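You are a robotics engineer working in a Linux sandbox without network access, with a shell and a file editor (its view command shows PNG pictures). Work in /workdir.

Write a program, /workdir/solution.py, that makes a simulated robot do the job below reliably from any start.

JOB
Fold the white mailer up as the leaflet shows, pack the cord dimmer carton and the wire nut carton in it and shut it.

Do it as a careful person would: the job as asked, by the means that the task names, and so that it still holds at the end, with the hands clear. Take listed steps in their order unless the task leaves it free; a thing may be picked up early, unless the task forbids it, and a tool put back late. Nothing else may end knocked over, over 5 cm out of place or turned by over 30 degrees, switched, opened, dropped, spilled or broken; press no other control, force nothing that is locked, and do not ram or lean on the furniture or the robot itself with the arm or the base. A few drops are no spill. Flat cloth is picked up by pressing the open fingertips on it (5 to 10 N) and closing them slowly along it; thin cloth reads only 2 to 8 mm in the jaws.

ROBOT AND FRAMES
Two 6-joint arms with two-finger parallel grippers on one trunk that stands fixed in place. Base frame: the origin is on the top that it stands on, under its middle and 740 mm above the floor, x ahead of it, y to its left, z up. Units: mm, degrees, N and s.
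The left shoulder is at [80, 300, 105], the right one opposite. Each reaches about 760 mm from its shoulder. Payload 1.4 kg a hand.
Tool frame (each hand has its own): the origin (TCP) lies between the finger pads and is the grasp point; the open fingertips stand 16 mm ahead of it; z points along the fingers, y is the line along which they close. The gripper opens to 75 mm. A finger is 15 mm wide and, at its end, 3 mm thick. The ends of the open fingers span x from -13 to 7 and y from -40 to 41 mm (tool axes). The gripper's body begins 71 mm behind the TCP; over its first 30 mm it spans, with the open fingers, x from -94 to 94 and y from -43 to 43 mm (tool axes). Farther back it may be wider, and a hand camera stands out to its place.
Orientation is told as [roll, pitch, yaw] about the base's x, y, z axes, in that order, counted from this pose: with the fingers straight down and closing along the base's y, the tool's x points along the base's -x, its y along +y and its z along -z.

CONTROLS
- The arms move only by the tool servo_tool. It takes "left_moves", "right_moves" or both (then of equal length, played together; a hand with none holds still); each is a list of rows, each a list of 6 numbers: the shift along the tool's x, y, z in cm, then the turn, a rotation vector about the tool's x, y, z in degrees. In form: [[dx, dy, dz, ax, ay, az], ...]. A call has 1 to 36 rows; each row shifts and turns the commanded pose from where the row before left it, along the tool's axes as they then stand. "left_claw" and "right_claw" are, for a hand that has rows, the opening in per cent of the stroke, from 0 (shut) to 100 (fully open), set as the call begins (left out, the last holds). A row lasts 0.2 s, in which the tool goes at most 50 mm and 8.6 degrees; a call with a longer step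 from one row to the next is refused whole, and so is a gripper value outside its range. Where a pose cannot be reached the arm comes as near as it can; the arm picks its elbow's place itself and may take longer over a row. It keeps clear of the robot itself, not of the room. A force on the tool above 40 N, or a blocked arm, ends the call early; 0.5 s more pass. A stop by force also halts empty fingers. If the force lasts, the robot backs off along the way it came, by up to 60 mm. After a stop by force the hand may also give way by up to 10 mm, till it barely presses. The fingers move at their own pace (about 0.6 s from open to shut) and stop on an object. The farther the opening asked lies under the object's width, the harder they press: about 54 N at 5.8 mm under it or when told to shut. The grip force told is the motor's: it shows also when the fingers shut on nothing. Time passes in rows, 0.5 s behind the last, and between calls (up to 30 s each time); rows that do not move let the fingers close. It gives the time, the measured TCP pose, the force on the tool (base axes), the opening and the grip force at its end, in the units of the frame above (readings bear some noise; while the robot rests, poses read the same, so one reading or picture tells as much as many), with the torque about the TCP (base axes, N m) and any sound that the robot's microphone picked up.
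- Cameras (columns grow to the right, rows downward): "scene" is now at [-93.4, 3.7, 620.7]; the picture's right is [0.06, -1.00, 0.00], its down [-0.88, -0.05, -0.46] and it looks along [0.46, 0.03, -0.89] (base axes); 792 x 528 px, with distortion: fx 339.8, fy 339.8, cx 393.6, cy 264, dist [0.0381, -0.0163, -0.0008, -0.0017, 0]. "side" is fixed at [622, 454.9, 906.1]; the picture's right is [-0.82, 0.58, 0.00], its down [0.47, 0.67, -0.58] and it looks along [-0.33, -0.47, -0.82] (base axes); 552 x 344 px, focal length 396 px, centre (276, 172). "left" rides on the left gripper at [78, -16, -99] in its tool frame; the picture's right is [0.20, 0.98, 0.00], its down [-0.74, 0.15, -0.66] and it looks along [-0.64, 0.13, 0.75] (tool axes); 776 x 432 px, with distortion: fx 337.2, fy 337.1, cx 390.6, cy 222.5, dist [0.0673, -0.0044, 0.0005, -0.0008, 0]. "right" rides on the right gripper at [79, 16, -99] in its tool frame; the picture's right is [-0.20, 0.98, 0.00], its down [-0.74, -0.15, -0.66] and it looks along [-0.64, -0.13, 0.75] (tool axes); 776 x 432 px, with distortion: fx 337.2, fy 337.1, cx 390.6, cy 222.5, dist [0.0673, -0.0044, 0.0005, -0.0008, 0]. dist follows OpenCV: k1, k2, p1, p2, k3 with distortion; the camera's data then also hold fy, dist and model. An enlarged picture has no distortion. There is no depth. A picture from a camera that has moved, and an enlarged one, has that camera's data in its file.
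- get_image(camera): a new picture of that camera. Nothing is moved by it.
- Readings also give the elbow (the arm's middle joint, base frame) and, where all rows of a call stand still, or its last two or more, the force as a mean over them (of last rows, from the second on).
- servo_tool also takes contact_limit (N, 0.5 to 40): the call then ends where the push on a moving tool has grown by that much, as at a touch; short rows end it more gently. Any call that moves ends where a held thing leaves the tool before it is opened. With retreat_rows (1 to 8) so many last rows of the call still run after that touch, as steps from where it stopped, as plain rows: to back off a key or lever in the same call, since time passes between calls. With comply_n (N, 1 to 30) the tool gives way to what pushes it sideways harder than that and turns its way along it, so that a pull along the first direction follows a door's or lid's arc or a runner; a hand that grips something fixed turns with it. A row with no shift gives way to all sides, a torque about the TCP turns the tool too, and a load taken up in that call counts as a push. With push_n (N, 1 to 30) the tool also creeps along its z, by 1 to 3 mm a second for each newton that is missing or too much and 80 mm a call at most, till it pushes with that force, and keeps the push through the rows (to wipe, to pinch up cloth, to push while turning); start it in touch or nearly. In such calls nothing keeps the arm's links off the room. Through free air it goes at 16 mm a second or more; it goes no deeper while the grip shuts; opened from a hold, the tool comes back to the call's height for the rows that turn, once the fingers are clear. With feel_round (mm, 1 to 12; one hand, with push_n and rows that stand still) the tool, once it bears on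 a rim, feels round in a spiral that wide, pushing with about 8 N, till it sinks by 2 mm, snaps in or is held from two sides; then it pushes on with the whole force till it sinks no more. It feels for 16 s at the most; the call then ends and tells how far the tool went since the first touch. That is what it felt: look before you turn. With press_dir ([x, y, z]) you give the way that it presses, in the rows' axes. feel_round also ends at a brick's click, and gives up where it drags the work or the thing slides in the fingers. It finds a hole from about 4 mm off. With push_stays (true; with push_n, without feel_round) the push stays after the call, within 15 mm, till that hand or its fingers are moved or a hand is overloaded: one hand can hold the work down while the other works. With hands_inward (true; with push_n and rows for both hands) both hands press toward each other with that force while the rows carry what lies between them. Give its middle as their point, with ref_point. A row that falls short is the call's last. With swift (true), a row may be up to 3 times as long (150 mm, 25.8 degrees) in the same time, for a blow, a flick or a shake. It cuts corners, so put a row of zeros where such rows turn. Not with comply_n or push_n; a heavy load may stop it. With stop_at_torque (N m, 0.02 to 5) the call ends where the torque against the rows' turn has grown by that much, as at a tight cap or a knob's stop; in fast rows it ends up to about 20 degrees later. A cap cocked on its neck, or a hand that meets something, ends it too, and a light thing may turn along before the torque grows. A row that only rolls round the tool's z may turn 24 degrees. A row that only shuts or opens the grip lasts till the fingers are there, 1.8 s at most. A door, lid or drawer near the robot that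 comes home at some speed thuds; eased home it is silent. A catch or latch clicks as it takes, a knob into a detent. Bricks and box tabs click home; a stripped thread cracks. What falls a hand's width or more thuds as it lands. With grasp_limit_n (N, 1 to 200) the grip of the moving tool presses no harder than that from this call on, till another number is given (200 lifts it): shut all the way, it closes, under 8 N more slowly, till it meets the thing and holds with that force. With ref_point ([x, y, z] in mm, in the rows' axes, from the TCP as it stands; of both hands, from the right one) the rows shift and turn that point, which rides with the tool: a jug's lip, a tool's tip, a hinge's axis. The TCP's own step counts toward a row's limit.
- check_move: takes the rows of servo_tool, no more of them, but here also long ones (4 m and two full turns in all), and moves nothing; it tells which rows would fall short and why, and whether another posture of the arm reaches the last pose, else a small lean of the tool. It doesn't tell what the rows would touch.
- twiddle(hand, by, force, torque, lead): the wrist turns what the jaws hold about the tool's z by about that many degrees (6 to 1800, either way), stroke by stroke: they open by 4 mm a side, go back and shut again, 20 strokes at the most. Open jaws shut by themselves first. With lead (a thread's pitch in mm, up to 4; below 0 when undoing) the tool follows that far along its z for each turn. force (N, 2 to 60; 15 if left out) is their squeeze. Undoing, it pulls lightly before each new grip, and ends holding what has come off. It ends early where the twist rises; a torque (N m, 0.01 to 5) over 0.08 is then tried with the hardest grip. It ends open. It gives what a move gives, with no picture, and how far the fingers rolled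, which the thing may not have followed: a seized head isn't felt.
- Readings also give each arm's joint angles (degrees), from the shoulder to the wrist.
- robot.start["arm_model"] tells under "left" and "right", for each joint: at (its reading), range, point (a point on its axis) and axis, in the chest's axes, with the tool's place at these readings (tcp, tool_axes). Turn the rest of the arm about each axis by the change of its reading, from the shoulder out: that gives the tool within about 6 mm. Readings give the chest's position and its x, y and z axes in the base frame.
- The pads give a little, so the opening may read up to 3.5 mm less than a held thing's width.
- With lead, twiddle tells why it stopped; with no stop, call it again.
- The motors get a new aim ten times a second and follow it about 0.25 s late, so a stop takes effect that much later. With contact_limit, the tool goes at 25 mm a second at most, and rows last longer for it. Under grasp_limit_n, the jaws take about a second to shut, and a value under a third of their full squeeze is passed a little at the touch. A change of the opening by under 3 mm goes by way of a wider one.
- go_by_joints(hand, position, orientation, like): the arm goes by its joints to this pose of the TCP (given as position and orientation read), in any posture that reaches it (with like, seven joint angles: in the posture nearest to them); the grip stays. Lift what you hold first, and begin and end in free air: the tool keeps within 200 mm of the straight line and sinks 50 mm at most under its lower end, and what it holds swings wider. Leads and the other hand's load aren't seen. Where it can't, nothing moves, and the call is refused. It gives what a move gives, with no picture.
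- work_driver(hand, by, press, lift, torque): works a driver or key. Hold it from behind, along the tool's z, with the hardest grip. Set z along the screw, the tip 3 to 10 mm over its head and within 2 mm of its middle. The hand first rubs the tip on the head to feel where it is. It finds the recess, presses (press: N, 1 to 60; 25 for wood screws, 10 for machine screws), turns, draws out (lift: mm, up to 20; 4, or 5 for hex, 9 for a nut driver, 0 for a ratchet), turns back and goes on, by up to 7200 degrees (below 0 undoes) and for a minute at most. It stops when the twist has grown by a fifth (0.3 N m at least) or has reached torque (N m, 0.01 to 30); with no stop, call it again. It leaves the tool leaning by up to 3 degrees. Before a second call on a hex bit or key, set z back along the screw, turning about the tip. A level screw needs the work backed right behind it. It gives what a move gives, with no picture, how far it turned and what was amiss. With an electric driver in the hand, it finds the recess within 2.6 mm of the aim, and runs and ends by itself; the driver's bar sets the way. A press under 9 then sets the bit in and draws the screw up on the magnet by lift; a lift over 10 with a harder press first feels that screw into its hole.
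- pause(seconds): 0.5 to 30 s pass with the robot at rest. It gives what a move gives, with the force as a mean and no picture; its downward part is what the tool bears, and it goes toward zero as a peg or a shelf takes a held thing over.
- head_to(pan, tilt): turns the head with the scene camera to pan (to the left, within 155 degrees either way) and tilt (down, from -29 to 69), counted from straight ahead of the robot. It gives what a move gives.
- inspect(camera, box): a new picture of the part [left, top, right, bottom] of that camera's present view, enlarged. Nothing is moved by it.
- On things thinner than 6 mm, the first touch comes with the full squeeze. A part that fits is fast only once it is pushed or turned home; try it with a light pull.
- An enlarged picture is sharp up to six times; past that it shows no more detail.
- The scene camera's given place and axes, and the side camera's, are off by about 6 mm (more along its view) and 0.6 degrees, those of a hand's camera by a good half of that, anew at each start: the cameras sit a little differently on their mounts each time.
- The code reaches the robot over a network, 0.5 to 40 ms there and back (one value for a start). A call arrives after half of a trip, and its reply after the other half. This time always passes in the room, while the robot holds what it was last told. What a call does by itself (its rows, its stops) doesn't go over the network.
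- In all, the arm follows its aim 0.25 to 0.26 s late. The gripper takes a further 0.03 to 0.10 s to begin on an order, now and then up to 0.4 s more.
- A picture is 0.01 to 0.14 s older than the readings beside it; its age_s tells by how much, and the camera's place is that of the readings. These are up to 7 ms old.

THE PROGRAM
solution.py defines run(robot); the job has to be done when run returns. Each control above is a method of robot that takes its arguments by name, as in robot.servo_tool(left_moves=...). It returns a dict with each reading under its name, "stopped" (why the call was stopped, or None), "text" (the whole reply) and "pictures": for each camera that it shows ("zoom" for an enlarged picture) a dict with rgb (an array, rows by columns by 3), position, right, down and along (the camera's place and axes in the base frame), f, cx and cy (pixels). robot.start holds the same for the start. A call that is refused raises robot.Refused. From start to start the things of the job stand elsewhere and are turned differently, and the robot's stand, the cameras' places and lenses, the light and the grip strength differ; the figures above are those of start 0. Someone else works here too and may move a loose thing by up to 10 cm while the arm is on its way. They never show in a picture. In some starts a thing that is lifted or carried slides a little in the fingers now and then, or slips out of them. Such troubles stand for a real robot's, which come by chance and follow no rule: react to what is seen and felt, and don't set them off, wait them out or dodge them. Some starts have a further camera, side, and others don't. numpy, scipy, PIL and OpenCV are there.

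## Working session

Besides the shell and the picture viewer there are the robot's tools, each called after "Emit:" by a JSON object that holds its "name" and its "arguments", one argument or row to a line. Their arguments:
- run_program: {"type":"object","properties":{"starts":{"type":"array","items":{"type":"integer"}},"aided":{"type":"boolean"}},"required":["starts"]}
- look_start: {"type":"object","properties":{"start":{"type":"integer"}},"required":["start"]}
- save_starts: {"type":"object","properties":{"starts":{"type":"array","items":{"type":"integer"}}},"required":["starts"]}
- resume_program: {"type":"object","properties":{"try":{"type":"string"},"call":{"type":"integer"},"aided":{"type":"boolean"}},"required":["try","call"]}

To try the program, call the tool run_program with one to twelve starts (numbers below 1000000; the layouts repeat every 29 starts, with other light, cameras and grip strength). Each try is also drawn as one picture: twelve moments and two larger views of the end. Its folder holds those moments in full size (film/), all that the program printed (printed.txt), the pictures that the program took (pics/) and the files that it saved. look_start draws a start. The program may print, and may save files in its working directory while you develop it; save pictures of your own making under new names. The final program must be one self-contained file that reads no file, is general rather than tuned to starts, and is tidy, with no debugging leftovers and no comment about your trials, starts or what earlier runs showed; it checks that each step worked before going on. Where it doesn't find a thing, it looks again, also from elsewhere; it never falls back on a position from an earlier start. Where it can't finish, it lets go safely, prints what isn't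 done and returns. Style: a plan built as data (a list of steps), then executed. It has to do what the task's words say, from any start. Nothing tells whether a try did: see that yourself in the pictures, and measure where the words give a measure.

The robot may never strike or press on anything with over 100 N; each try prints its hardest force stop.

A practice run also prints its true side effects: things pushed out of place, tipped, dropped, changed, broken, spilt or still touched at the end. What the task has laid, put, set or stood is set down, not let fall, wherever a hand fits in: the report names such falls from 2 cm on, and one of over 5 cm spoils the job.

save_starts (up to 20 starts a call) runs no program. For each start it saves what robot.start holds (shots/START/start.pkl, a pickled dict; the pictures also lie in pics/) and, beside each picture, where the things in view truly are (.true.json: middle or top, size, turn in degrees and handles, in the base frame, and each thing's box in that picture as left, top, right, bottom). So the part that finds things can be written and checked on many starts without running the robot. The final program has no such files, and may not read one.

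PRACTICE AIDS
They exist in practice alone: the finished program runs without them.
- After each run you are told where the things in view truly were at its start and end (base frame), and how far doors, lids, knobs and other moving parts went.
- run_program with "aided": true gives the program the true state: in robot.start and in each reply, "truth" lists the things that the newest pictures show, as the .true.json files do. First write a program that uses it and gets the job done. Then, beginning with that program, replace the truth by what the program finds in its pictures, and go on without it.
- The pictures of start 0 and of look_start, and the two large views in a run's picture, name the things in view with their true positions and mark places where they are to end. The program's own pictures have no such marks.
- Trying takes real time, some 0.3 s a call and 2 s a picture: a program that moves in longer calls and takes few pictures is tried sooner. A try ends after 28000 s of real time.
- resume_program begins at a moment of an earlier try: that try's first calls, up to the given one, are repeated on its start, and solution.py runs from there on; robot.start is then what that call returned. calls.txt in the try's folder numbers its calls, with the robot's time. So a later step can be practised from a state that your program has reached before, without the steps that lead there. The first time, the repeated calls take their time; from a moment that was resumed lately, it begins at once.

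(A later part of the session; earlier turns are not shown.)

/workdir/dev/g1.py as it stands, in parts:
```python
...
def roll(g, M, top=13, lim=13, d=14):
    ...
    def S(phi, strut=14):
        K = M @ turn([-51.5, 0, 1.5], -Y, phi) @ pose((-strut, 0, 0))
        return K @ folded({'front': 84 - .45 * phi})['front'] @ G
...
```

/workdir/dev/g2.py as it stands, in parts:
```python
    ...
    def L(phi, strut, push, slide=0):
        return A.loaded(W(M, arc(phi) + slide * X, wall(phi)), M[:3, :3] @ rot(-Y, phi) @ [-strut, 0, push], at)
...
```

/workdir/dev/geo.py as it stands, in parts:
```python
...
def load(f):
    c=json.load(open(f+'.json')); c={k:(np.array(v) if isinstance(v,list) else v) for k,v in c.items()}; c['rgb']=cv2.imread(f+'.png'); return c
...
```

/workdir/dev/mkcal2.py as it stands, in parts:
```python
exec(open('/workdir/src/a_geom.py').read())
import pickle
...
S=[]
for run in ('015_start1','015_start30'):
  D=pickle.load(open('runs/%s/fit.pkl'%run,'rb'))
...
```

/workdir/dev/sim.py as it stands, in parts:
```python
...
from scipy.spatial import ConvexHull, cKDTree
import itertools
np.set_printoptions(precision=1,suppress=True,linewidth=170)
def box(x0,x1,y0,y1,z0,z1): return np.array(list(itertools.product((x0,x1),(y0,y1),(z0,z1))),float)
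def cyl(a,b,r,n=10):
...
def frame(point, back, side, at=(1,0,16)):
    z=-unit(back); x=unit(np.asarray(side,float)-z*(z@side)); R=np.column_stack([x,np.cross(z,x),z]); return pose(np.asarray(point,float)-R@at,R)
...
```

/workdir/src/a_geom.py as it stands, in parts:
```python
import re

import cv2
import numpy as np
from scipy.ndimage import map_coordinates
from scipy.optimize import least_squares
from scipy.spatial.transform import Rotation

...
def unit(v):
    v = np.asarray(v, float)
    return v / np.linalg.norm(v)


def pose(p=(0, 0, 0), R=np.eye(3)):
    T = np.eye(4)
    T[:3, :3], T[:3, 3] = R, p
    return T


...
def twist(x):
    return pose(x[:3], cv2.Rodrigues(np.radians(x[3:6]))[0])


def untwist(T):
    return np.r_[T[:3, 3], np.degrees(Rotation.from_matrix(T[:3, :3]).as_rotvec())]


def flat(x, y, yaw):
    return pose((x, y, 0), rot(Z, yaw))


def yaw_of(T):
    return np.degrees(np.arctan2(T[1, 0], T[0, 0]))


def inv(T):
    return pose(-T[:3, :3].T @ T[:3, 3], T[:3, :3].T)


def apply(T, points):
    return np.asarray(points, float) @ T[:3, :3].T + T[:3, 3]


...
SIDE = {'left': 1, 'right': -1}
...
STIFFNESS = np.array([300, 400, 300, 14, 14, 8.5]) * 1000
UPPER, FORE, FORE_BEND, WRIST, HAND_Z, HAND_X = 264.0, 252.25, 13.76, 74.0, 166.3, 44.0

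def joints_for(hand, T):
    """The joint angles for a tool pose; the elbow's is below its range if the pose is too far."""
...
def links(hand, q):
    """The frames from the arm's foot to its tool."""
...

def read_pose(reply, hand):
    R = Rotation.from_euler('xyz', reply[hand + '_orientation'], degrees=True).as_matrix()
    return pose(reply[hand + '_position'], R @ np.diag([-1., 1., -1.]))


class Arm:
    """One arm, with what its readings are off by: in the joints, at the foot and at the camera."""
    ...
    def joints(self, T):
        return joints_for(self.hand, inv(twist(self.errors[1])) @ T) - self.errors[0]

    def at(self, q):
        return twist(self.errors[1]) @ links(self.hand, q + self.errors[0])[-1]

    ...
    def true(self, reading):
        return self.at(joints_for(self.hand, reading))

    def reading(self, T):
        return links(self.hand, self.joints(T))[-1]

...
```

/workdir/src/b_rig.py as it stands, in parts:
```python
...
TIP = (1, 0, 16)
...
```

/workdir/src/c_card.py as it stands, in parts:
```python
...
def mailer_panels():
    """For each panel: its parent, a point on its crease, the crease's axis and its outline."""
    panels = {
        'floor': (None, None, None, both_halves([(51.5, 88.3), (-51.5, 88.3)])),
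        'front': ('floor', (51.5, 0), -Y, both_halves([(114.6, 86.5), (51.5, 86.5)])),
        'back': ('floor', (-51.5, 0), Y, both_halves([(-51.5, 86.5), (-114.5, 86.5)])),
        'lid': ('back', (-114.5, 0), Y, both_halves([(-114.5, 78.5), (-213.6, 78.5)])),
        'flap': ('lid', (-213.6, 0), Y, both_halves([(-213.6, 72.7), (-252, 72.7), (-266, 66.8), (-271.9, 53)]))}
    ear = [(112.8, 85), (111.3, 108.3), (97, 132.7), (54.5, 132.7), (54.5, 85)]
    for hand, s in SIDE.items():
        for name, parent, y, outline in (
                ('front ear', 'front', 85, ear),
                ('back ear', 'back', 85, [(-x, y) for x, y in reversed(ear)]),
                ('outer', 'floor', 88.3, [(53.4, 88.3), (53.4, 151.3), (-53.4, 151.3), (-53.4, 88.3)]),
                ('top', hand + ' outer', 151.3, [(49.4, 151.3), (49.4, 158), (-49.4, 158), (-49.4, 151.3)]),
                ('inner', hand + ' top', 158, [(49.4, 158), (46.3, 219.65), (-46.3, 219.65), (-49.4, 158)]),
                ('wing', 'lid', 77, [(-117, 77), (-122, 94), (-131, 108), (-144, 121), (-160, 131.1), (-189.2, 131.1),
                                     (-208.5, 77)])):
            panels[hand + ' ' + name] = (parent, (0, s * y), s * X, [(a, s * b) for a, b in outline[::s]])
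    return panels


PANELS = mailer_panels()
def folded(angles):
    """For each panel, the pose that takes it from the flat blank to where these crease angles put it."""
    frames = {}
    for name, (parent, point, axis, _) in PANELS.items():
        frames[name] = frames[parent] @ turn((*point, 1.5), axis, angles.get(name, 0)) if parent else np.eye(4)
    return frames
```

```bash
cd /workdir && cp -r src src_ctx6 && python3 - <<'EOF'
s=open('src/a_geom.py').read()
s=s.replace('''UPPER, FORE, FORE_BEND''','''SAG = np.array([0, 1.3, 0, 7, 5, 0]) / 1000
UPPER, FORE, FORE_BEND''',1)
s=s.replace('''def read_pose(''','''def sag(q):
    """How far the hand's weight bends each joint beyond its reading."""
    upper, fore, pitch, tilt = np.radians([q[1], q[1] + q[2] - FORE_BEND, q[1:4].sum(), q[4] - 90])
    wrist = (WRIST + 76 * np.cos(tilt)) * np.sin(pitch)
    reach = UPPER * np.sin(upper) + FORE * np.sin(fore) + wrist
    return SAG * [0, reach, 0, wrist, 76 * np.sin(tilt) * np.cos(pitch), 0]


def read_pose(''',1)
s=s.replace('''        return joints_for(self.hand, inv(twist(self.errors[1])) @ T) - self.errors[0]
''','''        q = joints_for(self.hand, inv(twist(self.errors[1])) @ T) - self.errors[0]
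        return q - sag(q - sag(q))
''')
s=s.replace("links(self.hand, q + self.errors[0])[-1]","links(self.hand, q + sag(q) + self.errors[0])[-1]")
s=s.replace("import re\n","import itertools\nimport re\n").replace("from scipy.ndimage import map_coordinates\n","")
s=s.rstrip('\n')+'''


def block(x, y, z):
    return np.array(list(itertools.product(x, y, z)), float)


def hand_parts(width):
    """The fingers, the gripper's body, the wrist and the camera as convex sets of points in the tool's frame."""
    outline = (7, 16, 2), (-4, 16, 2), (7, -60, 26), (-96, -58, 26)
    fingers = [np.array([(x, s * (width / 2 + y), z) for x, z, thick in outline for y in (0, thick)]) for s in (1, -1)]
    return fingers + [block((-96, 7), (-45, 45), (-90, -62)), block((-75, -13), (-31, 31), (-195, -90)),
                      block((0, 105), (-32, 32), (-130, -85))]
'''
open('src/a_geom.py','w').write(s)
EOF
cat > src/d_see.py <<'EOF'


# ---------------------------------------------------------------- pictures

MAST = np.vstack([block((-45, 45), (-45, 45), (0, 50)), block((-90, -30), (-30, 30), (420,))])


class View:
    """A picture, its camera's pose, and which of its pixels are not covered by the robot."""

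    def __init__(self, picture, reply, camera=None):
        self.lens, self.rgb = picture, picture['rgb'].astype('f4')
        axes = np.column_stack([picture['right'], picture['down'], picture['along']])
        self.pose = self.told = pose(picture['position'], Rotation.from_matrix(axes).as_matrix())
        self.camera, self.reading = camera, read_pose(reply, camera) if camera in SIDE else None
        self.free = np.ones(self.rgb.shape[:2], 'f4')
        cube, solids = block(*[(-42, 42)] * 3), [MAST]
        for hand in SIDE:
            frames = links(hand, joints_for(hand, read_pose(reply, hand)))
            solids += [apply(frames[-1], part) for part in hand_parts(reply[hand + '_width'])]
            spine = [frames[0][:3, 3] * [1, 1, .3]] + [F[:3, 3] for F in frames[1:5]]
            solids += [np.vstack([a + cube, b + cube]) for a, b in zip(spine, spine[1:])]
        for solid in solids:
            if apply(inv(self.pose), solid)[:, 2].min() > 15:
                cv2.fillConvexPoly(self.free, cv2.convexHull(self.project(solid).astype('i4')), 0)
        self.free = cv2.erode(self.free, np.ones((7, 7)), borderValue=0)
        red, green, blue = np.moveaxis(cv2.GaussianBlur(self.rgb, (0, 0), 0.8), -1, 0)
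        self.blue, self.green, self.pale = blue / np.percentile(blue, 98), green, blue / (red + 12)

    def project(self, points, camera=None):
        d = apply(inv(self.pose if camera is None else camera), points)
        x, y = np.moveaxis(d[..., :2] / np.maximum(d[..., 2:], 5), -1, 0)
        k1, k2, p1, p2, k3 = self.lens.get('dist', np.zeros(5))
        r2 = np.minimum(x * x + y * y, 3.5)
        gain = 1 + k1 * r2 + k2 * r2 ** 2 + k3 * r2 ** 3
        u = x * gain + 2 * p1 * x * y + p2 * (r2 + 2 * x * x)
        v = y * gain + p1 * (r2 + 2 * y * y) + 2 * p2 * x * y
        f = self.lens['f']
        return np.stack([f * u + self.lens['cx'], self.lens.get('fy', f) * v + self.lens['cy']], -1)

    def wood(self):
        """The paleness and the brightness of the table top."""
        wooden = (abs(self.pale - 0.56) < 0.17) & (self.green > 80) & (self.free > 0)
        return (np.median(self.pale[wooden]), np.median(self.green[wooden])) if wooden.any() else (0.6, 150)

    def card(self):
        """How much each pixel looks like white card, from 0 to 1."""
        pale, bright = self.wood()
        return np.clip((self.pale - pale - 0.05) / 0.1, 0, 1) * np.clip((self.green / bright - 0.55) / 0.2, 0, 1)

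    def from_above(self, image, centre, span, step):
        """The image laid on the level plane through `centre`, zero where the robot covers it. Rows run along y."""
        offsets = np.arange(-(span // step), span // step + 1) * step
        grid = np.stack([*np.meshgrid(offsets, offsets), np.zeros((len(offsets),) * 2)], -1) + centre
        return sample(image * self.free, self.project(grid))


def sample(image, uv):
    return cv2.remap(image.astype('f4'), uv[..., 0].astype('f4'), uv[..., 1].astype('f4'), cv2.INTER_LINEAR)


def search(view, likeness, faces, guess, yaws, radius, step, height=0):
    """The level pose near `guess` at which these faces, each with its expected likeness, best match the picture."""
    eye, centre = view.pose[:3, 3], np.r_[guess[:2, 3], height]
    size = max(np.linalg.norm(points, axis=1).max() for points, _ in faces) * 1.5 + 8 * step
    half, reach = int(size // step), int(radius // step)
    chart = view.from_above(2 * likeness - 1, centre, (half + reach) * step, step)
    best = (-np.inf, None)
    for yaw in yaws:
        stencil = np.zeros((2 * half + 1,) * 2, 'f4')
        for points, value in faces:
            P = apply(guess @ flat(0, 0, yaw), points)
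            P = eye + (P - eye) * (eye[2] - height) / np.maximum(eye[2] - P[:, 2:], 20) - centre
            hull = cv2.convexHull(((P[:, :2] / step + half) * 16).astype('i4'))
            cv2.fillConvexPoly(stencil, hull, value, shift=4)
        ring = cv2.dilate(abs(stencil), cv2.getStructuringElement(cv2.MORPH_ELLIPSE, (15, 15))) * (stencil == 0)
        stencil = stencil / abs(stencil).sum() - ring / ring.sum()
        _, score, _, at = cv2.minMaxLoc(cv2.matchTemplate(chart, stencil / 2, cv2.TM_CCORR))
        if score > best[0]:
            best = score, flat(*(np.subtract(at, reach) * step), 0) @ guess @ flat(0, 0, yaw)
    return best


def card_faces(angles):
    return [(apply(F, [(*p, 1.5) for p in PANELS[name][3]]), 1) for name, F in folded(angles).items()]


def panel_rims(spacing=4):
    """Points along the panels' outlines: the panel's number, the point and the outward direction there."""
    rims = []
    for k, (_, _, _, outline) in enumerate(PANELS.values()):
        corners = np.array([(x, y, 0) for x, y in outline])
        for a, b in zip(corners, np.roll(corners, -1, 0)):
            out, length = unit(np.cross(b - a, Z)), np.linalg.norm(b - a)
            out *= np.sign(out @ (a - corners.mean(0)))
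            points = [a + (b - a) * u / length for u in np.linspace(2.5, length - 2.5, int(length / spacing))]
            rims += [(k, p, out) for p in points if abs(p[:2]).min() > 12 and length > 8]
    return [np.array(column) for column in zip(*rims)]


RIMS = panel_rims()


def each(frames, points):
    """Each point moved by its own frame."""
    return np.einsum('nij,nj->ni', frames[:, :3, :3], points) + frames[:, :3, 3]


def open_rims(eye, frames):
    """The rim points, on the faces turned to the eye, where the card is seen to end."""
    panel, points, out = RIMS
    local_eye = np.array([apply(inv(F), eye) for F in frames])[panel]
    sight = local_eye - points
    points = points + np.outer(sight[:, 2] > 1.5, 3 * Z)
    seen = abs(sight[:, 2] - 1.5) > 0.1 * np.linalg.norm(sight, axis=1)
    here, beyond = each(frames[panel], points), each(frames[panel], RIMS[1] + 3.5 * out + 1.5 * Z)
    for k, (F, (_, _, _, outline)) in enumerate(zip(frames, PANELS.values())):
        sides = ConvexHull(outline).equations
        e, p, b = (apply(inv(F), P) - 1.5 * Z for P in (eye, here, beyond))
        t = p[:, 2] / (p[:, 2] - e[2] + 1e-9)
        within = [(P[:, :2] @ sides[:, :2].T + sides[:, 2]).max(1) < 0.5 for P in (p + t[:, None] * (e - p), b)]
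        covered, joined = within[0] & (t > 0.006) & (t < 1), within[1] & (abs(b[:, 2]) < 2)
        seen &= (panel == k) | ~(covered | joined)
    return panel[seen], points[seen], out[seen]


def find_edges(view, uv, normals, reach):
    """Along each normal, where the picture turns from card to something darker or browner, and how sharply."""
    offsets = np.arange(-reach - 1.5, reach + 1.51, 0.5)
    places = uv[:, None] + normals[:, None] * offsets[:, None]
    blue, pale, free = (sample(image, places) for image in (view.blue, view.pale, view.free))
    drop = np.maximum(blue[:, :-4] - blue[:, 4:], 1.2 * (pale[:, :-4] - pale[:, 4:]))
    drop *= (free[:, :-4] > 0.99) & (free[:, 4:] > 0.99)
    offsets, rows = offsets[2:-2], np.arange(len(uv))
    k = np.argmax((drop * np.exp(-0.5 * (offsets / (1.2 * reach)) ** 2))[:, 1:-1], 1) + 1
    a, b, c = drop[rows, k - 1], drop[rows, k], drop[rows, k + 1]
    found = offsets[k] + 0.5 * np.clip(0.5 * (a - c) / np.minimum(a - 2 * b + c, -1e-6), -1, 1)
    return uv + normals * found[:, None], b


def trace(view, place, spread, reaches):
    """Fits the numbers x of place(x) = (camera, panel frames) to the card's edges in the picture.
    Gives them, their covariance, and for each rim point in view its panel and whether it lies on an edge."""
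    x, spread = np.zeros(len(spread)), np.asarray(spread, float)
    for reach in reaches:
        camera, frames = place(x)
        panel, points, out = open_rims(camera[:3, 3], frames)
        uv, along, outward = (view.project(each(frames[panel], points + d), camera) for d in (0, np.cross(out, Z), out))
        normals = (along - uv) @ [[0, -1], [1, 0]]
        normals *= np.sign((normals * (outward - uv)).sum(1))[:, None] / (np.hypot(*normals.T)[:, None] + 1e-9)
        shown = sample(view.free, uv[None])[0] > 0.99 if len(uv) else np.zeros(0, bool)
        if shown.sum() < 20:
            return x, np.diag(spread ** 2), panel[shown], np.zeros(shown.sum(), bool)
        panel, points, normals = panel[shown], points[shown], normals[shown]
        edges, sharpness = find_edges(view, uv[shown], normals, reach)

        def misfit(x):
            camera, frames = place(x)
            off = ((view.project(each(frames[panel], points), camera) - edges) * normals).sum(1)
            return np.r_[off * (sharpness > 0.06), x / spread * reach / 4]

        fit = least_squares(misfit, x, loss='cauchy', f_scale=reach / 4, x_scale=spread, max_nfev=12)
        x = fit.x
    on_edge = (sharpness > 0.06) & (abs(fit.fun[:len(panel)]) < reach / 2)
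    return x, np.linalg.inv(fit.jac.T @ fit.jac + np.diag(1 / spread ** 2)), panel, on_edge
EOF
sed -i 's/^from scipy.spatial.transform import Rotation/from scipy.spatial import ConvexHull\nfrom scipy.spatial.transform import Rotation/' src/a_geom.py
cat > dev/L.py <<'EOF'
import pickle,json,glob,time,os
for f in sorted(glob.glob('/workdir/src/[a-f]_*.py')): exec(open(f).read())
np.set_printoptions(precision=2,suppress=True,linewidth=200)
def stack(M,ang): return np.array([M@F for F in folded(ang).values()])
def overlay(view,camera,frames,good=None,sc=1):
    im=view.rgb[...,::-1].astype('u1').copy(); im[view.free<.5]//=2
    im=cv2.resize(im,None,fx=sc,fy=sc)
    panel,points,out=open_rims(camera[:3,3],frames); uv=view.project(each(frames[panel],points),camera)
    for p in uv: cv2.circle(im,tuple(((p+.5)*sc*16-8).astype(int)),16,(0,0,255),-1,shift=4)
    return im
def montage(ims,n):
    H=max(i.shape[0] for i in ims);W=max(i.shape[1] for i in ims)
    ims=[np.pad(i,((0,H-i.shape[0]),(0,W-i.shape[1]),(0,0))) for i in ims]
    while len(ims)%n: ims.append(ims[0]*0)
    cv2.imwrite('/workdir/pics/t.png',np.vstack([np.hstack(ims[k:k+n]) for k in range(0,len(ims),n)]))
def truth(i):
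    T={}
    for c in ('scene','side','left','right'):
        try:
            for t in json.load(open('/workdir/shots/%d/pics/000_%s.true.json'%(i,c)))['things']: T[t['name']]=t
        except Exception: pass
    return T
EOF
cat > dev/v2.py <<'EOF'
exec(open('/workdir/dev/L.py').read())
ims=[]
for i in range(29):
    s=pickle.load(open('shots/%d/start.pkl'%i,'rb')); t0=time.time(); v=View(s['pictures']['scene'],s)
    sc,M=search(v,v.card(),card_faces({}),flat(250,50,0),range(0,360,6),380,6)
    x,cov,panel,on=trace(v,lambda x:(v.pose,stack(M@flat(*x),{})),(15,15,5),(8,4,2)); M=M@flat(*x)
    t=truth(i)['white mailer']; print(i,'%.2f'%sc,M[:2,3]-t['centre'][:2],'%.1f'%(yaw_of(M)-t['yaw']+90),on.sum(),len(on),'%.1fs'%(time.time()-t0))
    if i in (0,7,9,20): ims.append(overlay(v,v.pose,stack(M,{})))
montage(ims,2)
EOF
python3 dev/v2.py
```

```text
0 0.60 [5.94 6.14] 0.4 270 296 0.3s
1 0.71 [1.27 5.66] 0.7 138 303 0.3s
2 0.58 [2.08 0.55] -0.4 145 277 0.3s
3 0.76 [ 5.25 -1.63] -0.2 307 311 0.2s
4 0.65 [-5.81 -0.62] 0.0 166 232 0.3s
5 0.69 [1.34 4.78] -0.3 179 281 0.4s
6 0.55 [ -7.9  -17.85] -0.6 126 226 0.3s
7 0.58 [-2.08 -6.45] -1.0 193 281 0.4s
8 0.54 [7.99 4.27] 0.5 273 278 0.2s
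9 0.49 [-4.54 -9.88] -0.2 231 234 0.3s
10 0.51 [ 2.97 -1.08] 0.1 231 236 0.2s
11 0.52 [3.   0.65] 0.7 192 290 0.3s
12 0.55 [0.86 4.27] 0.1 231 235 0.3s
13 0.66 [-6.77 -3.14] -1.2 279 309 0.3s
14 0.58 [3.86 0.51] 0.6 138 243 0.3s
15 0.63 [ 2.23 -6.48] -0.3 140 278 0.3s
16 0.54 [-5.17  3.37] 0.2 241 247 0.3s
17 0.55 [-0.54 -6.72] 0.2 243 318 0.3s
18 0.63 [-9.65  9.77] 0.2 166 240 0.3s
19 0.63 [-2.58 -4.14] -0.8 273 304 0.2s
20 0.48 [-13.41  -0.56] 1.2 117 207 0.3s
21 0.65 [12.89 -1.16] -0.1 225 311 0.2s
22 0.67 [-4.55  1.8 ] 0.3 268 270 0.3s
23 0.57 [ 0.03 -2.45] 0.0 276 276 0.2s
24 0.77 [14.5   1.81] -0.7 278 346 0.3s
25 0.61 [ -2.49 -10.83] 0.1 161 264 0.3s
26 0.48 [ 0.18 -0.42] 0.4 253 256 0.3s
27 0.52 [-0.72  4.32] 1.1 149 294 0.3s
28 0.56 [-3.35 17.79] 1.1 239 247 0.2s
```

```bash
cd /workdir && sed -i 's/np.degrees(Rotation.from_matrix(T\[:3, :3\]).as_rotvec())\]/np.degrees(cv2.Rodrigues(T[:3, :3])[0][:, 0])]/' src/a_geom.py && cat > src/e_cal.py <<'EOF'


# ---------------------------------------------------------------- calibration on the flat blank

FLAT = np.array(list(folded({}).values()))
ARM_SPREAD = np.array([[3] * 6, [8] * 3 + [1] * 3, [3] * 3 + [.3] * 3])
SCENE_SPREAD = np.array([6, 6, 6, .6, .6, .6])


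class Calibration:
    """Finds what the arms' readings and the cameras' poses are off by, from pictures of the flat blank."""

    def __init__(self, arms):
        self.arms, self.scene = arms, np.zeros(6)
        self.sightings, self.blanks = [], []

    def camera(self, view):
        """The true pose of the camera that took this picture."""
        if view.camera in SIDE:
            arm = self.arms[view.camera]
            return arm.true(view.reading) @ inv(view.reading) @ view.told @ twist(arm.errors[2])
        return pose(view.told[:3, 3]) @ twist(self.scene) @ pose(R=view.told[:3, :3])

    def add(self, view):
        """Keeps the camera's pose against the newest blank, if the picture shows it well."""
        _, blank = search(view, view.card(), card_faces({}), flat(*self.blanks[-1]), range(-8, 9, 2), 60, 4)
        first = inv(blank) @ view.pose
        x, cov, _, on_edge = trace(view, lambda x: (first @ twist(x), FLAT), [20] * 3 + [5] * 3, (20, 12, 6, 3, 2))
        if on_edge.sum() > 50 and on_edge.mean() > 0.7:
            noise = np.diag([.3] * 3 + [.07] * 3) ** 2 * (view.camera in SIDE)
            weights = np.linalg.inv(np.linalg.cholesky(cov + noise))
            self.sightings.append((view, len(self.blanks) - 1, first @ twist(x), weights))

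    def solve(self):
        """Fits all errors at once; tells how many pictures from each hand agree with them."""
        def misfit(x):
            self.arms['left'].errors, self.arms['right'].errors = x[:36].reshape(2, 3, 6)
            self.scene, self.blanks = x[36:42], list(x[42:].reshape(-1, 3))
            off = [weights @ untwist(inv(flat(*self.blanks[k]) @ seen) @ self.camera(view))
                   for view, k, seen, weights in self.sightings]
            return np.r_[np.ravel(off), x[:42] / np.r_[ARM_SPREAD.ravel(), ARM_SPREAD.ravel(), SCENE_SPREAD]]

        x = np.r_[self.arms['left'].errors.ravel(), self.arms['right'].errors.ravel(), self.scene, np.ravel(self.blanks)]
        for scale in (20, 2):
            x = least_squares(misfit, x, loss='cauchy', f_scale=scale, max_nfev=8).x
        agree = abs(misfit(x)[:-42].reshape(-1, 6)).max(1) < 5
        return {hand: sum(ok for ok, s in zip(agree, self.sightings) if s[0].camera == hand) for hand in SIDE}
EOF
cat > dev/v3.py <<'EOF'
exec(open('/workdir/dev/L.py').read())
for run in ('015_start1','015_start30'):
    D=pickle.load(open('runs/%s/cal.pkl'%run,'rb'))
    arms={h:Arm(h) for h in SIDE}; C=Calibration(arms); C.blanks.append([296,7,5]); t0=time.time()
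    for name,r,p,tr in D:
        if 'tips' in name: continue
        v=View(p,r,name); n=len(C.sightings); C.add(v)
        if len(C.sightings)==n: print('rejected',name)
    print(time.time()-t0); print(C.solve(),time.time()-t0,C.scene,C.blanks); print(arms['left'].errors,arms['right'].errors)
    print(np.array([abs(w@untwist(inv(flat(*C.blanks[k])@seen)@C.camera(v))).max() for v,k,seen,w in C.sightings]).round(1))
    pickle.dump(C.sightings,open('/tmp/%s.pkl'%run,'wb'))
    # outline residuals in mm
    res={}
    for v,k,seen,w in C.sightings[2:]:
        panel,points,out=open_rims(seen[:3,3],FLAT); uv,al,ou=(v.project(points+d,seen) for d in (0,np.cross(out,Z),out))
        n=(al-uv)@[[0,-1],[1,0]]; n/=np.linalg.norm(n,axis=1)[:,None]; sc=(n*(ou-uv)).sum(1); n*=np.sign(sc)[:,None]
        e,g=find_edges(v,uv,n,5); ok=(g>.12)&(abs(sc)>1)
        for p,o,kk,d in zip(points[ok],out[ok],panel[ok],(((e-uv)*n).sum(1)/abs(sc))[ok]): res.setdefault((list(PANELS)[kk].replace('left ','').replace('right ',''),round(o[0],2),abs(round(o[1],2))),[]).append(d)
    print({k:(round(float(np.median(v)),2),len(v)) for k,v in res.items()})
EOF
python3 dev/v3.py 2>&1 | sed 's/np.float64//g'
```

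```text
rejected right
rejected right
rejected right
rejected right
5.658190011978149
{'left': np.int64(22), 'right': np.int64(18)} 10.446003913879395 [  3.8   -1.19 -12.1    0.2    0.28  -0.33] [array([288.68,   7.07,   5.13])]
[[ 0.98 -0.35  0.21  0.63  1.26  0.81]
 [-0.02  0.72 -1.78  0.05 -0.59  0.21]
 [ 3.64  0.28 -2.8   0.05 -0.12 -0.17]] [[-1.17 -0.26  0.71  2.41 -1.12 -2.03]
 [ 2.1   0.56 -4.23 -0.41 -0.75  0.42]
 [ 0.33  5.31  0.75  0.08  0.04  0.01]]
[3.3 5.6 1.3 1.7 1.7 1.6 2.3 1.5 1.4 1.  1.  2.8 1.2 3.5 2.  1.8 1.7 2.3 1.  1.9 1.2 1.  1.4 1.1 1.4 2.2 1.3 2.1 2.  1.1 1.4 2.  1.5 2.7 2.7 2.3 1.9 2.3 2.4 2.  0.8 1.4]
{('front', (0.0), (1.0)): (-0.09, 27), ('back', (0.0), (1.0)): (-0.24, 35), ('back', (-1.0), (0.0)): (1.22, 45), ('lid', (0.0), (1.0)): (-0.15, 45), ('lid', (-1.0), (0.0)): (1.35, 15), ('back ear', (0.0), (1.0)): (-0.03, 268), ('back ear', (-0.86), (0.51)): (-0.08, 211), ('back ear', (-1.0), (0.06)): (0.19, 198), ('outer', (-1.0), (0.0)): (0.04, 146), ('inner', (1.0), (0.05)): (-0.21, 229), ('inner', (0.0), (1.0)): (0.05, 172), ('inner', (-1.0), (0.05)): (-0.11, 346), ('wing', (0.96), (0.28)): (0.39, 130), ('wing', (0.84), (0.54)): (0.18, 134), ('wing', (0.71), (0.71)): (-0.36, 87), ('wing', (0.53), (0.85)): (-0.19, 76), ('wing', (0.0), (1.0)): (0.07, 69), ('wing', (-0.94), (0.34)): (0.05, 147), ('flap', (-1.0), (0.0)): (-0.08, 26), ('flap', (-0.92), (0.39)): (-0.05, 14), ('flap', (-0.39), (0.92)): (0.01, 15), ('flap', (0.0), (1.0)): (-0.01, 63), ('outer', (1.0), (0.0)): (-0.11, 86), ('outer', (0.0), (1.0)): (1.37, 40), ('front ear', (1.0), (0.06)): (-0.04, 74), ('front', (1.0), (0.0)): (0.06, 405), ('front ear', (0.86), (0.51)): (-0.1, 100), ('front ear', (0.0), (1.0)): (0.01, 156)}
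rejected left
rejected right
rejected right
5.775123596191406
{'left': np.int64(21), 'right': np.int64(20)} 9.829220533370972 [ 0.05  0.03  0.28 -0.06 -0.39 -0.17] [array([294.5 ,   6.78,   5.2 ])]
[[-0.12 -0.32  0.59  0.32  1.33 -0.67]
 [ 0.41  0.94 -0.27  0.14 -0.54 -0.82]
 [ 1.5  -0.2   0.2  -0.    1.03 -1.24]] [[-2.49 -0.2   1.13  1.97 -1.18 -1.81]
 [ 1.03 -0.76 -0.02 -0.12 -0.71  1.77]
 [-1.12 -1.13 -2.61 -0.06  0.06  0.16]]
[25.3 41.4  1.   1.4  1.6  1.6  0.8  1.5  2.   1.1  1.8  2.   4.1  1.9  1.6  1.8  2.5  1.4  1.4  1.6  1.4  1.5  2.1  1.2  1.1  3.7  2.2  2.5  2.4  1.1  1.9  2.5  2.4  1.   3.5  2.   1.8  2.5  1.7
  2.7  2.5  1.7  2.7]
{('front', (0.0), (1.0)): (-0.18, 29), ('back', (0.0), (1.0)): (-0.18, 36), ('back', (-1.0), (0.0)): (1.17, 46), ('lid', (0.0), (1.0)): (-0.1, 45), ('lid', (-1.0), (0.0)): (1.39, 14), ('back ear', (0.0), (1.0)): (-0.02, 275), ('back ear', (-0.86), (0.51)): (-0.08, 214), ('back ear', (-1.0), (0.06)): (0.21, 197), ('outer', (-1.0), (0.0)): (0.03, 154), ('inner', (1.0), (0.05)): (-0.22, 249), ('inner', (0.0), (1.0)): (0.05, 177), ('inner', (-1.0), (0.05)): (-0.1, 350), ('wing', (0.96), (0.28)): (0.36, 131), ('wing', (0.84), (0.54)): (0.18, 136), ('wing', (0.71), (0.71)): (-0.42, 95), ('wing', (0.53), (0.85)): (-0.18, 75), ('wing', (0.0), (1.0)): (0.1, 80), ('wing', (-0.94), (0.34)): (0.05, 152), ('flap', (-1.0), (0.0)): (-0.08, 33), ('flap', (-0.92), (0.39)): (-0.14, 17), ('flap', (-0.39), (0.92)): (-0.02, 18), ('flap', (0.0), (1.0)): (-0.02, 70), ('outer', (1.0), (0.0)): (-0.1, 88), ('outer', (0.0), (1.0)): (1.4, 42), ('front', (1.0), (0.0)): (0.06, 456), ('front ear', (1.0), (0.06)): (-0.04, 72), ('front ear', (0.86), (0.51)): (-0.12, 106), ('front ear', (0.0), (1.0)): (0.01, 148)}
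```

```bash
cd /workdir && python3 - <<'EOF'
s=open('src/c_card.py').read()
s=s.replace("(-114.5, 86.5)])","(-115.8, 86.5)])").replace("(-213.6, 78.5)])","(-215, 78.5)])").replace("(53.4, 151.3), (-53.4, 151.3)","(53.4, 152.7), (-53.4, 152.7)")
s=s.replace("""[(-117, 77), (-122, 94), (-131, 108), (-144, 121), (-160, 131.1), (-189.2, 131.1),
                                     (-208.5, 77)]""","""[(-116.7, 77), (-121.5, 94), (-131.1, 108), (-144.3, 120.6), (-160, 131.1),
                                     (-189.2, 131.1), (-208.5, 77)]""")
open('src/c_card.py','w').write(s)
s=open('src/e_cal.py').read()
a=s.index('    def solve')
s=s[:a]+'''    def solve(self):
        """Fits all errors at once; tells how many pictures from each camera agree with them."""
        def misfit(x):
            self.arms['left'].errors, self.arms['right'].errors = x[:36].reshape(2, 3, 6)
            self.scene, self.blanks = x[36:42], list(x[42:].reshape(-1, 3))
            return np.ravel([weights @ untwist(inv(flat(*self.blanks[k]) @ seen) @ self.camera(view))
                             for view, k, seen, weights in self.sightings])

        x = np.r_[np.zeros(42), np.ravel(self.blanks)]
        prior, first = 1 / np.r_[ERROR_SPREAD, np.full(len(x) - 42, 50)] ** 2, x.copy()
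        for tolerance in (100, 30, 10, 5, 3, 3):
            off = misfit(x)
            slope = np.array([misfit(x + 1e-4 * e) - off for e in np.eye(len(x))]).T / 1e-4
            trust = np.repeat(1 / (1 + (off.reshape(-1, 6) ** 2).mean(1) / tolerance ** 2) ** 2, 6)
            x = x - np.linalg.solve(slope.T * trust @ slope + np.diag(prior), slope.T * trust @ off + prior * (x - first))
        agree = abs(misfit(x).reshape(-1, 6)).max(1) < 7
        return Counter(view.camera for (view, *_), good in zip(self.sightings, agree) if good)
'''
s=s.replace('''ARM_SPREAD = np.array([[3] * 6, [8] * 3 + [1] * 3, [3] * 3 + [.3] * 3])
SCENE_SPREAD = np.array([6, 6, 6, .6, .6, .6])''','''ERROR_SPREAD = np.repeat([2, 2, 5, .8, 3, .3] * 2 + [9, .6], 3)''')
s=s.replace("* (view.camera in SIDE)","* (1 if view.camera in SIDE else 0.1)")
open('src/e_cal.py','w').write(s)
s=open('src/a_geom.py').read()
s=s.replace("import re\n","import re\nfrom collections import Counter\n")
open('src/a_geom.py','w').write(s)
s=open('src/d_see.py').read()
s=s.replace("def __init__(self, picture, reply, camera=None):","def __init__(self, picture, reply, camera='scene'):")
open('src/d_see.py','w').write(s)
EOF
cat > dev/v3.py <<'EOF'
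exec(open('/workdir/dev/L.py').read())
log=pickle.load(open('runs/060_start1/log.pkl','rb')); ims=[]
for run in ('015_start1','015_start30'):
    D=pickle.load(open('runs/%s/cal.pkl'%run,'rb'))
    arms={h:Arm(h) for h in SIDE}; C=Calibration(arms); C.blanks.append([296,7,5]); t0=time.time()
    for name,r,p,tr in D:
        if 'tips' in name: continue
        v=View(p,r,name); n=len(C.sightings); C.add(v)
        if len(C.sightings)==n:
            sc,B=search(v, v.card(), card_faces({}), flat(296,7,5), range(-8, 9, 2), 60, 4); print('rejected',name,sc,B[:2,3],yaw_of(B)); ims.append(overlay(v,v.pose,stack(B,{}),sc=.5))
    print(time.time()-t0); print(C.solve(),time.time()-t0,C.scene,C.blanks); print(arms['left'].errors,arms['right'].errors)
    print(np.array([abs(w@untwist(inv(flat(*C.blanks[k])@seen)@C.camera(v))).max() for v,k,seen,w in C.sightings]).round(1))
    def tips(): return {h:np.array([apply(inv(flat(*C.blanks[0]))@arms[h].true(a[h]),TIP) for a,_ in log if abs(a[h][1,3])<200]) for h in SIDE}
    ref=tips(); S=list(C.sightings); rng=np.random.default_rng(0)
    for n in (5,9,14):
        e=[]
        for k in range(4):
            C.sightings=S[:2]+[s for h in SIDE for s in [[s for s in S if s[0].camera==h][i] for i in rng.permutation(18)[:n]]]; C.solve(); t=tips()
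            e+=[np.sqrt(((t[h]-ref[h])**2).mean(0)) for h in SIDE]
        print(n,np.mean(e,0),np.max(e,0))
montage(ims,4)
EOF
python3 dev/v3.py 2>&1 | sed 's/np.float64//g'
```

```text
rejected right 0.2910747528076172 [328.  67.] 11.000000000000002
rejected right 0.2885236144065857 [332.  59.] -3.0
rejected right 0.2638263702392578 [268.  67.] -3.0
rejected right 0.41050246357917786 [316.  67.] -3.0
rejected right 0.44493260979652405 [336.  51.] 12.999999999999998
5.748342514038086
Counter({'left': 22, 'right': 17, 'scene': 2}) 8.298623323440552 [  2.38  -1.85 -14.53   0.19   0.23  -0.21] [array([286.86,   7.22,   5.27])]
[[ 0.83 -0.33  0.15  0.7   1.26  0.75]
 [-2.56  0.27 -2.08  0.04 -0.59  0.22]
 [ 3.57  0.34 -2.85  0.04 -0.09 -0.2 ]] [[-0.79 -0.45  0.57  2.54 -1.07 -2.06]
 [ 1.91  0.3  -5.07 -0.53 -0.58  0.13]
 [ 0.27  5.3   0.85  0.07  0.05 -0.01]]
[1.1 0.9 1.5 1.5 1.6 1.6 2.2 1.4 1.4 1.1 1.3 2.4 1.4 3.4 1.8 1.8 1.7 2.3 1.  2.  1.3 0.9 1.4 1.2 1.5 2.  0.8 1.8 1.7 1.2 1.1 1.9 1.6 2.3 2.8 2.2 1.9 2.2 2.2 0.7 1. ]
Traceback (most recent call last):
  File "/workdir/dev/v3.py", line 18, in <module>
    C.sightings=S[:2]+[s for h in SIDE for s in [[s for s in S if s[0].camera==h][i] for i in rng.permutation(18)[:n]]]; C.solve(); t=tips()
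                                                 ~~~~~~~~~~~~~~~~~~~~~~~~~~~~~~~~^^^
IndexError: list index out of range
```

View /workdir/pics/t.png

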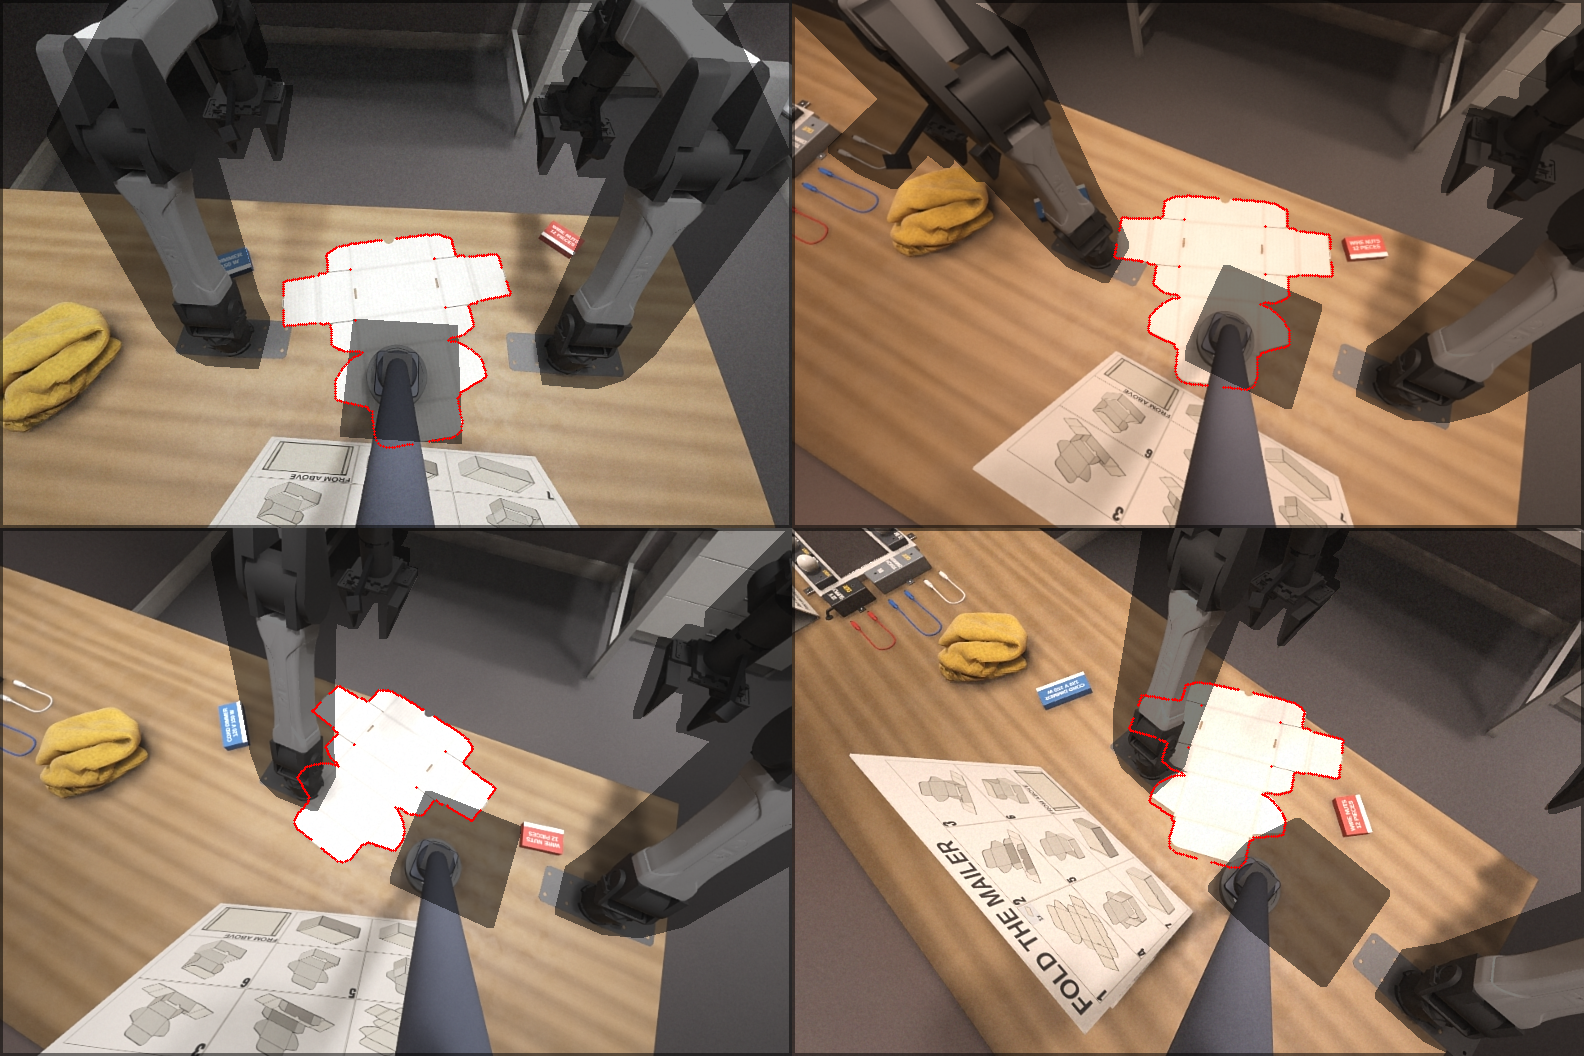

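```bash
cd /workdir && python3 - <<'EOF'
s=open('src/d_see.py').read()
s=s.replace("block((-45, 45), (-45, 45), (0, 50)), block((-90, -30), (-30, 30), (420,))","block((-42, 42), (-42, 42), (0, 40)), block((-140, -100), (-22, 22), (400,))")
s=s.replace("    chart = view.from_above(2 * likeness - 1, centre, (half + reach) * step, step)\n","    alike, unlike = (view.from_above(image, centre, (half + reach) * step, step) for image in (likeness, 1 - likeness))\n")
s=s.replace('''        stencil = stencil / abs(stencil).sum() - ring / ring.sum()
        _, score, _, at = cv2.minMaxLoc(cv2.matchTemplate(chart, stencil / 2, cv2.TM_CCORR))
''','''        match = cv2.matchTemplate(alike, stencil - ring, cv2.TM_CCORR) - cv2.matchTemplate(unlike, stencil, cv2.TM_CCORR)
        _, score, _, at = cv2.minMaxLoc(match / abs(stencil).sum())
''')
open('src/d_see.py','w').write(s)
EOF
sed -i 's/permutation(18)/permutation(17)/' dev/v3.py; python3 dev/v2.py | awk '{printf "%s:%s ",$1,$2}'; python3 dev/v3.py 2>&1 | sed 's/np.float64//g'
```

```text
0:0.73 1:0.86 2:0.74 3:0.88 4:0.78 5:0.81 6:0.63 7:0.70 8:0.71 9:0.73 10:0.66 11:0.75 12:0.61 13:0.78 14:0.79 15:0.76 16:0.75 17:0.75 18:0.71 19:0.70 20:0.63 21:0.79 22:0.82 23:0.72 24:0.87 25:0.79 26:0.69 27:0.75 28:0.57 rejected right 0.5493848323822021 [328.  63.] 12.999999999999998
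rejected right 0.44066405296325684 [280.  67.] 0.9999999999999992
6.471421480178833
Counter({'left': 22, 'right': 20, 'scene': 2}) 9.1931791305542 [  2.36  -1.83 -14.4    0.2    0.25  -0.23] [array([286.61,   7.27,   5.25])]
[[ 0.86 -0.33  0.14  0.7   1.26  0.75]
 [-2.65  0.39 -2.05  0.04 -0.59  0.23]
 [ 3.57  0.33 -2.85  0.04 -0.09 -0.2 ]] [[-0.74 -0.39  0.59  2.51 -1.09 -1.96]
 [ 2.01  0.17 -4.4  -0.46 -0.64  0.15]
 [ 0.27  5.    1.18  0.09  0.05 -0.01]]
[1.1 0.9 1.5 1.5 1.6 1.6 2.2 1.4 1.4 1.1 1.3 2.4 1.4 3.4 1.8 1.8 1.7 2.3 1.  2.  1.4 0.9 1.4 1.2 1.7 1.4 2.  1.  2.3 1.9 1.2 1.3 1.7 1.6 1.7 2.4 2.7 1.9 1.5 2.2 2.1 1.9 1.  1. ]
5 [0.59 0.68 1.14] [0.84 1.21 2.2 ]
9 [0.23 0.3  0.31] [0.32 0.45 0.85]
14 [0.18 0.23 0.23] [0.27 0.36 0.36]
rejected left 0.3642101585865021 [356. -53.] -3.0
rejected left 0.5045700669288635 [332. -41.] -1.0000000000000007
rejected right 0.44456759095191956 [280.  67.] 0.9999999999999992
6.0990376472473145
Counter({'right': 21, 'left': 20, 'scene': 2}) 8.686160564422607 [-10.39   0.1   15.52  -0.1    0.17  -0.14] [array([289.48,   6.29,   5.19])]
[[ 0.7  -0.45  0.3   0.6   1.26  0.89]
 [-0.33  0.39 -2.2   0.25 -0.56 -0.05]
 [ 4.8   0.1   0.47  0.04  0.05 -0.13]] [[-0.99 -0.32  0.7   2.35 -1.15 -1.7 ]
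 [ 3.6  -0.41 -3.17 -0.27 -0.71  0.31]
 [-1.3  -0.7  -2.93 -0.16  0.18  0.14]]
[0.9 0.8 1.3 1.4 1.6 1.6 1.2 1.5 1.2 2.  1.8 4.  2.  1.6 1.4 2.6 1.5 2.2 1.4 1.2 1.6 1.7 1.  1.2 1.5 3.1 1.2 2.2 1.6 1.4 1.1 2.  2.3 1.7 2.4 2.1 1.9 1.5 2.2 2.4 1.  1.2 1.8]
5 [0.57 0.48 0.67] [0.77 0.76 1.33]
9 [0.25 0.32 0.51] [0.36 0.9  1.25]
14 [0.16 0.18 0.31] [0.28 0.32 0.89]
```

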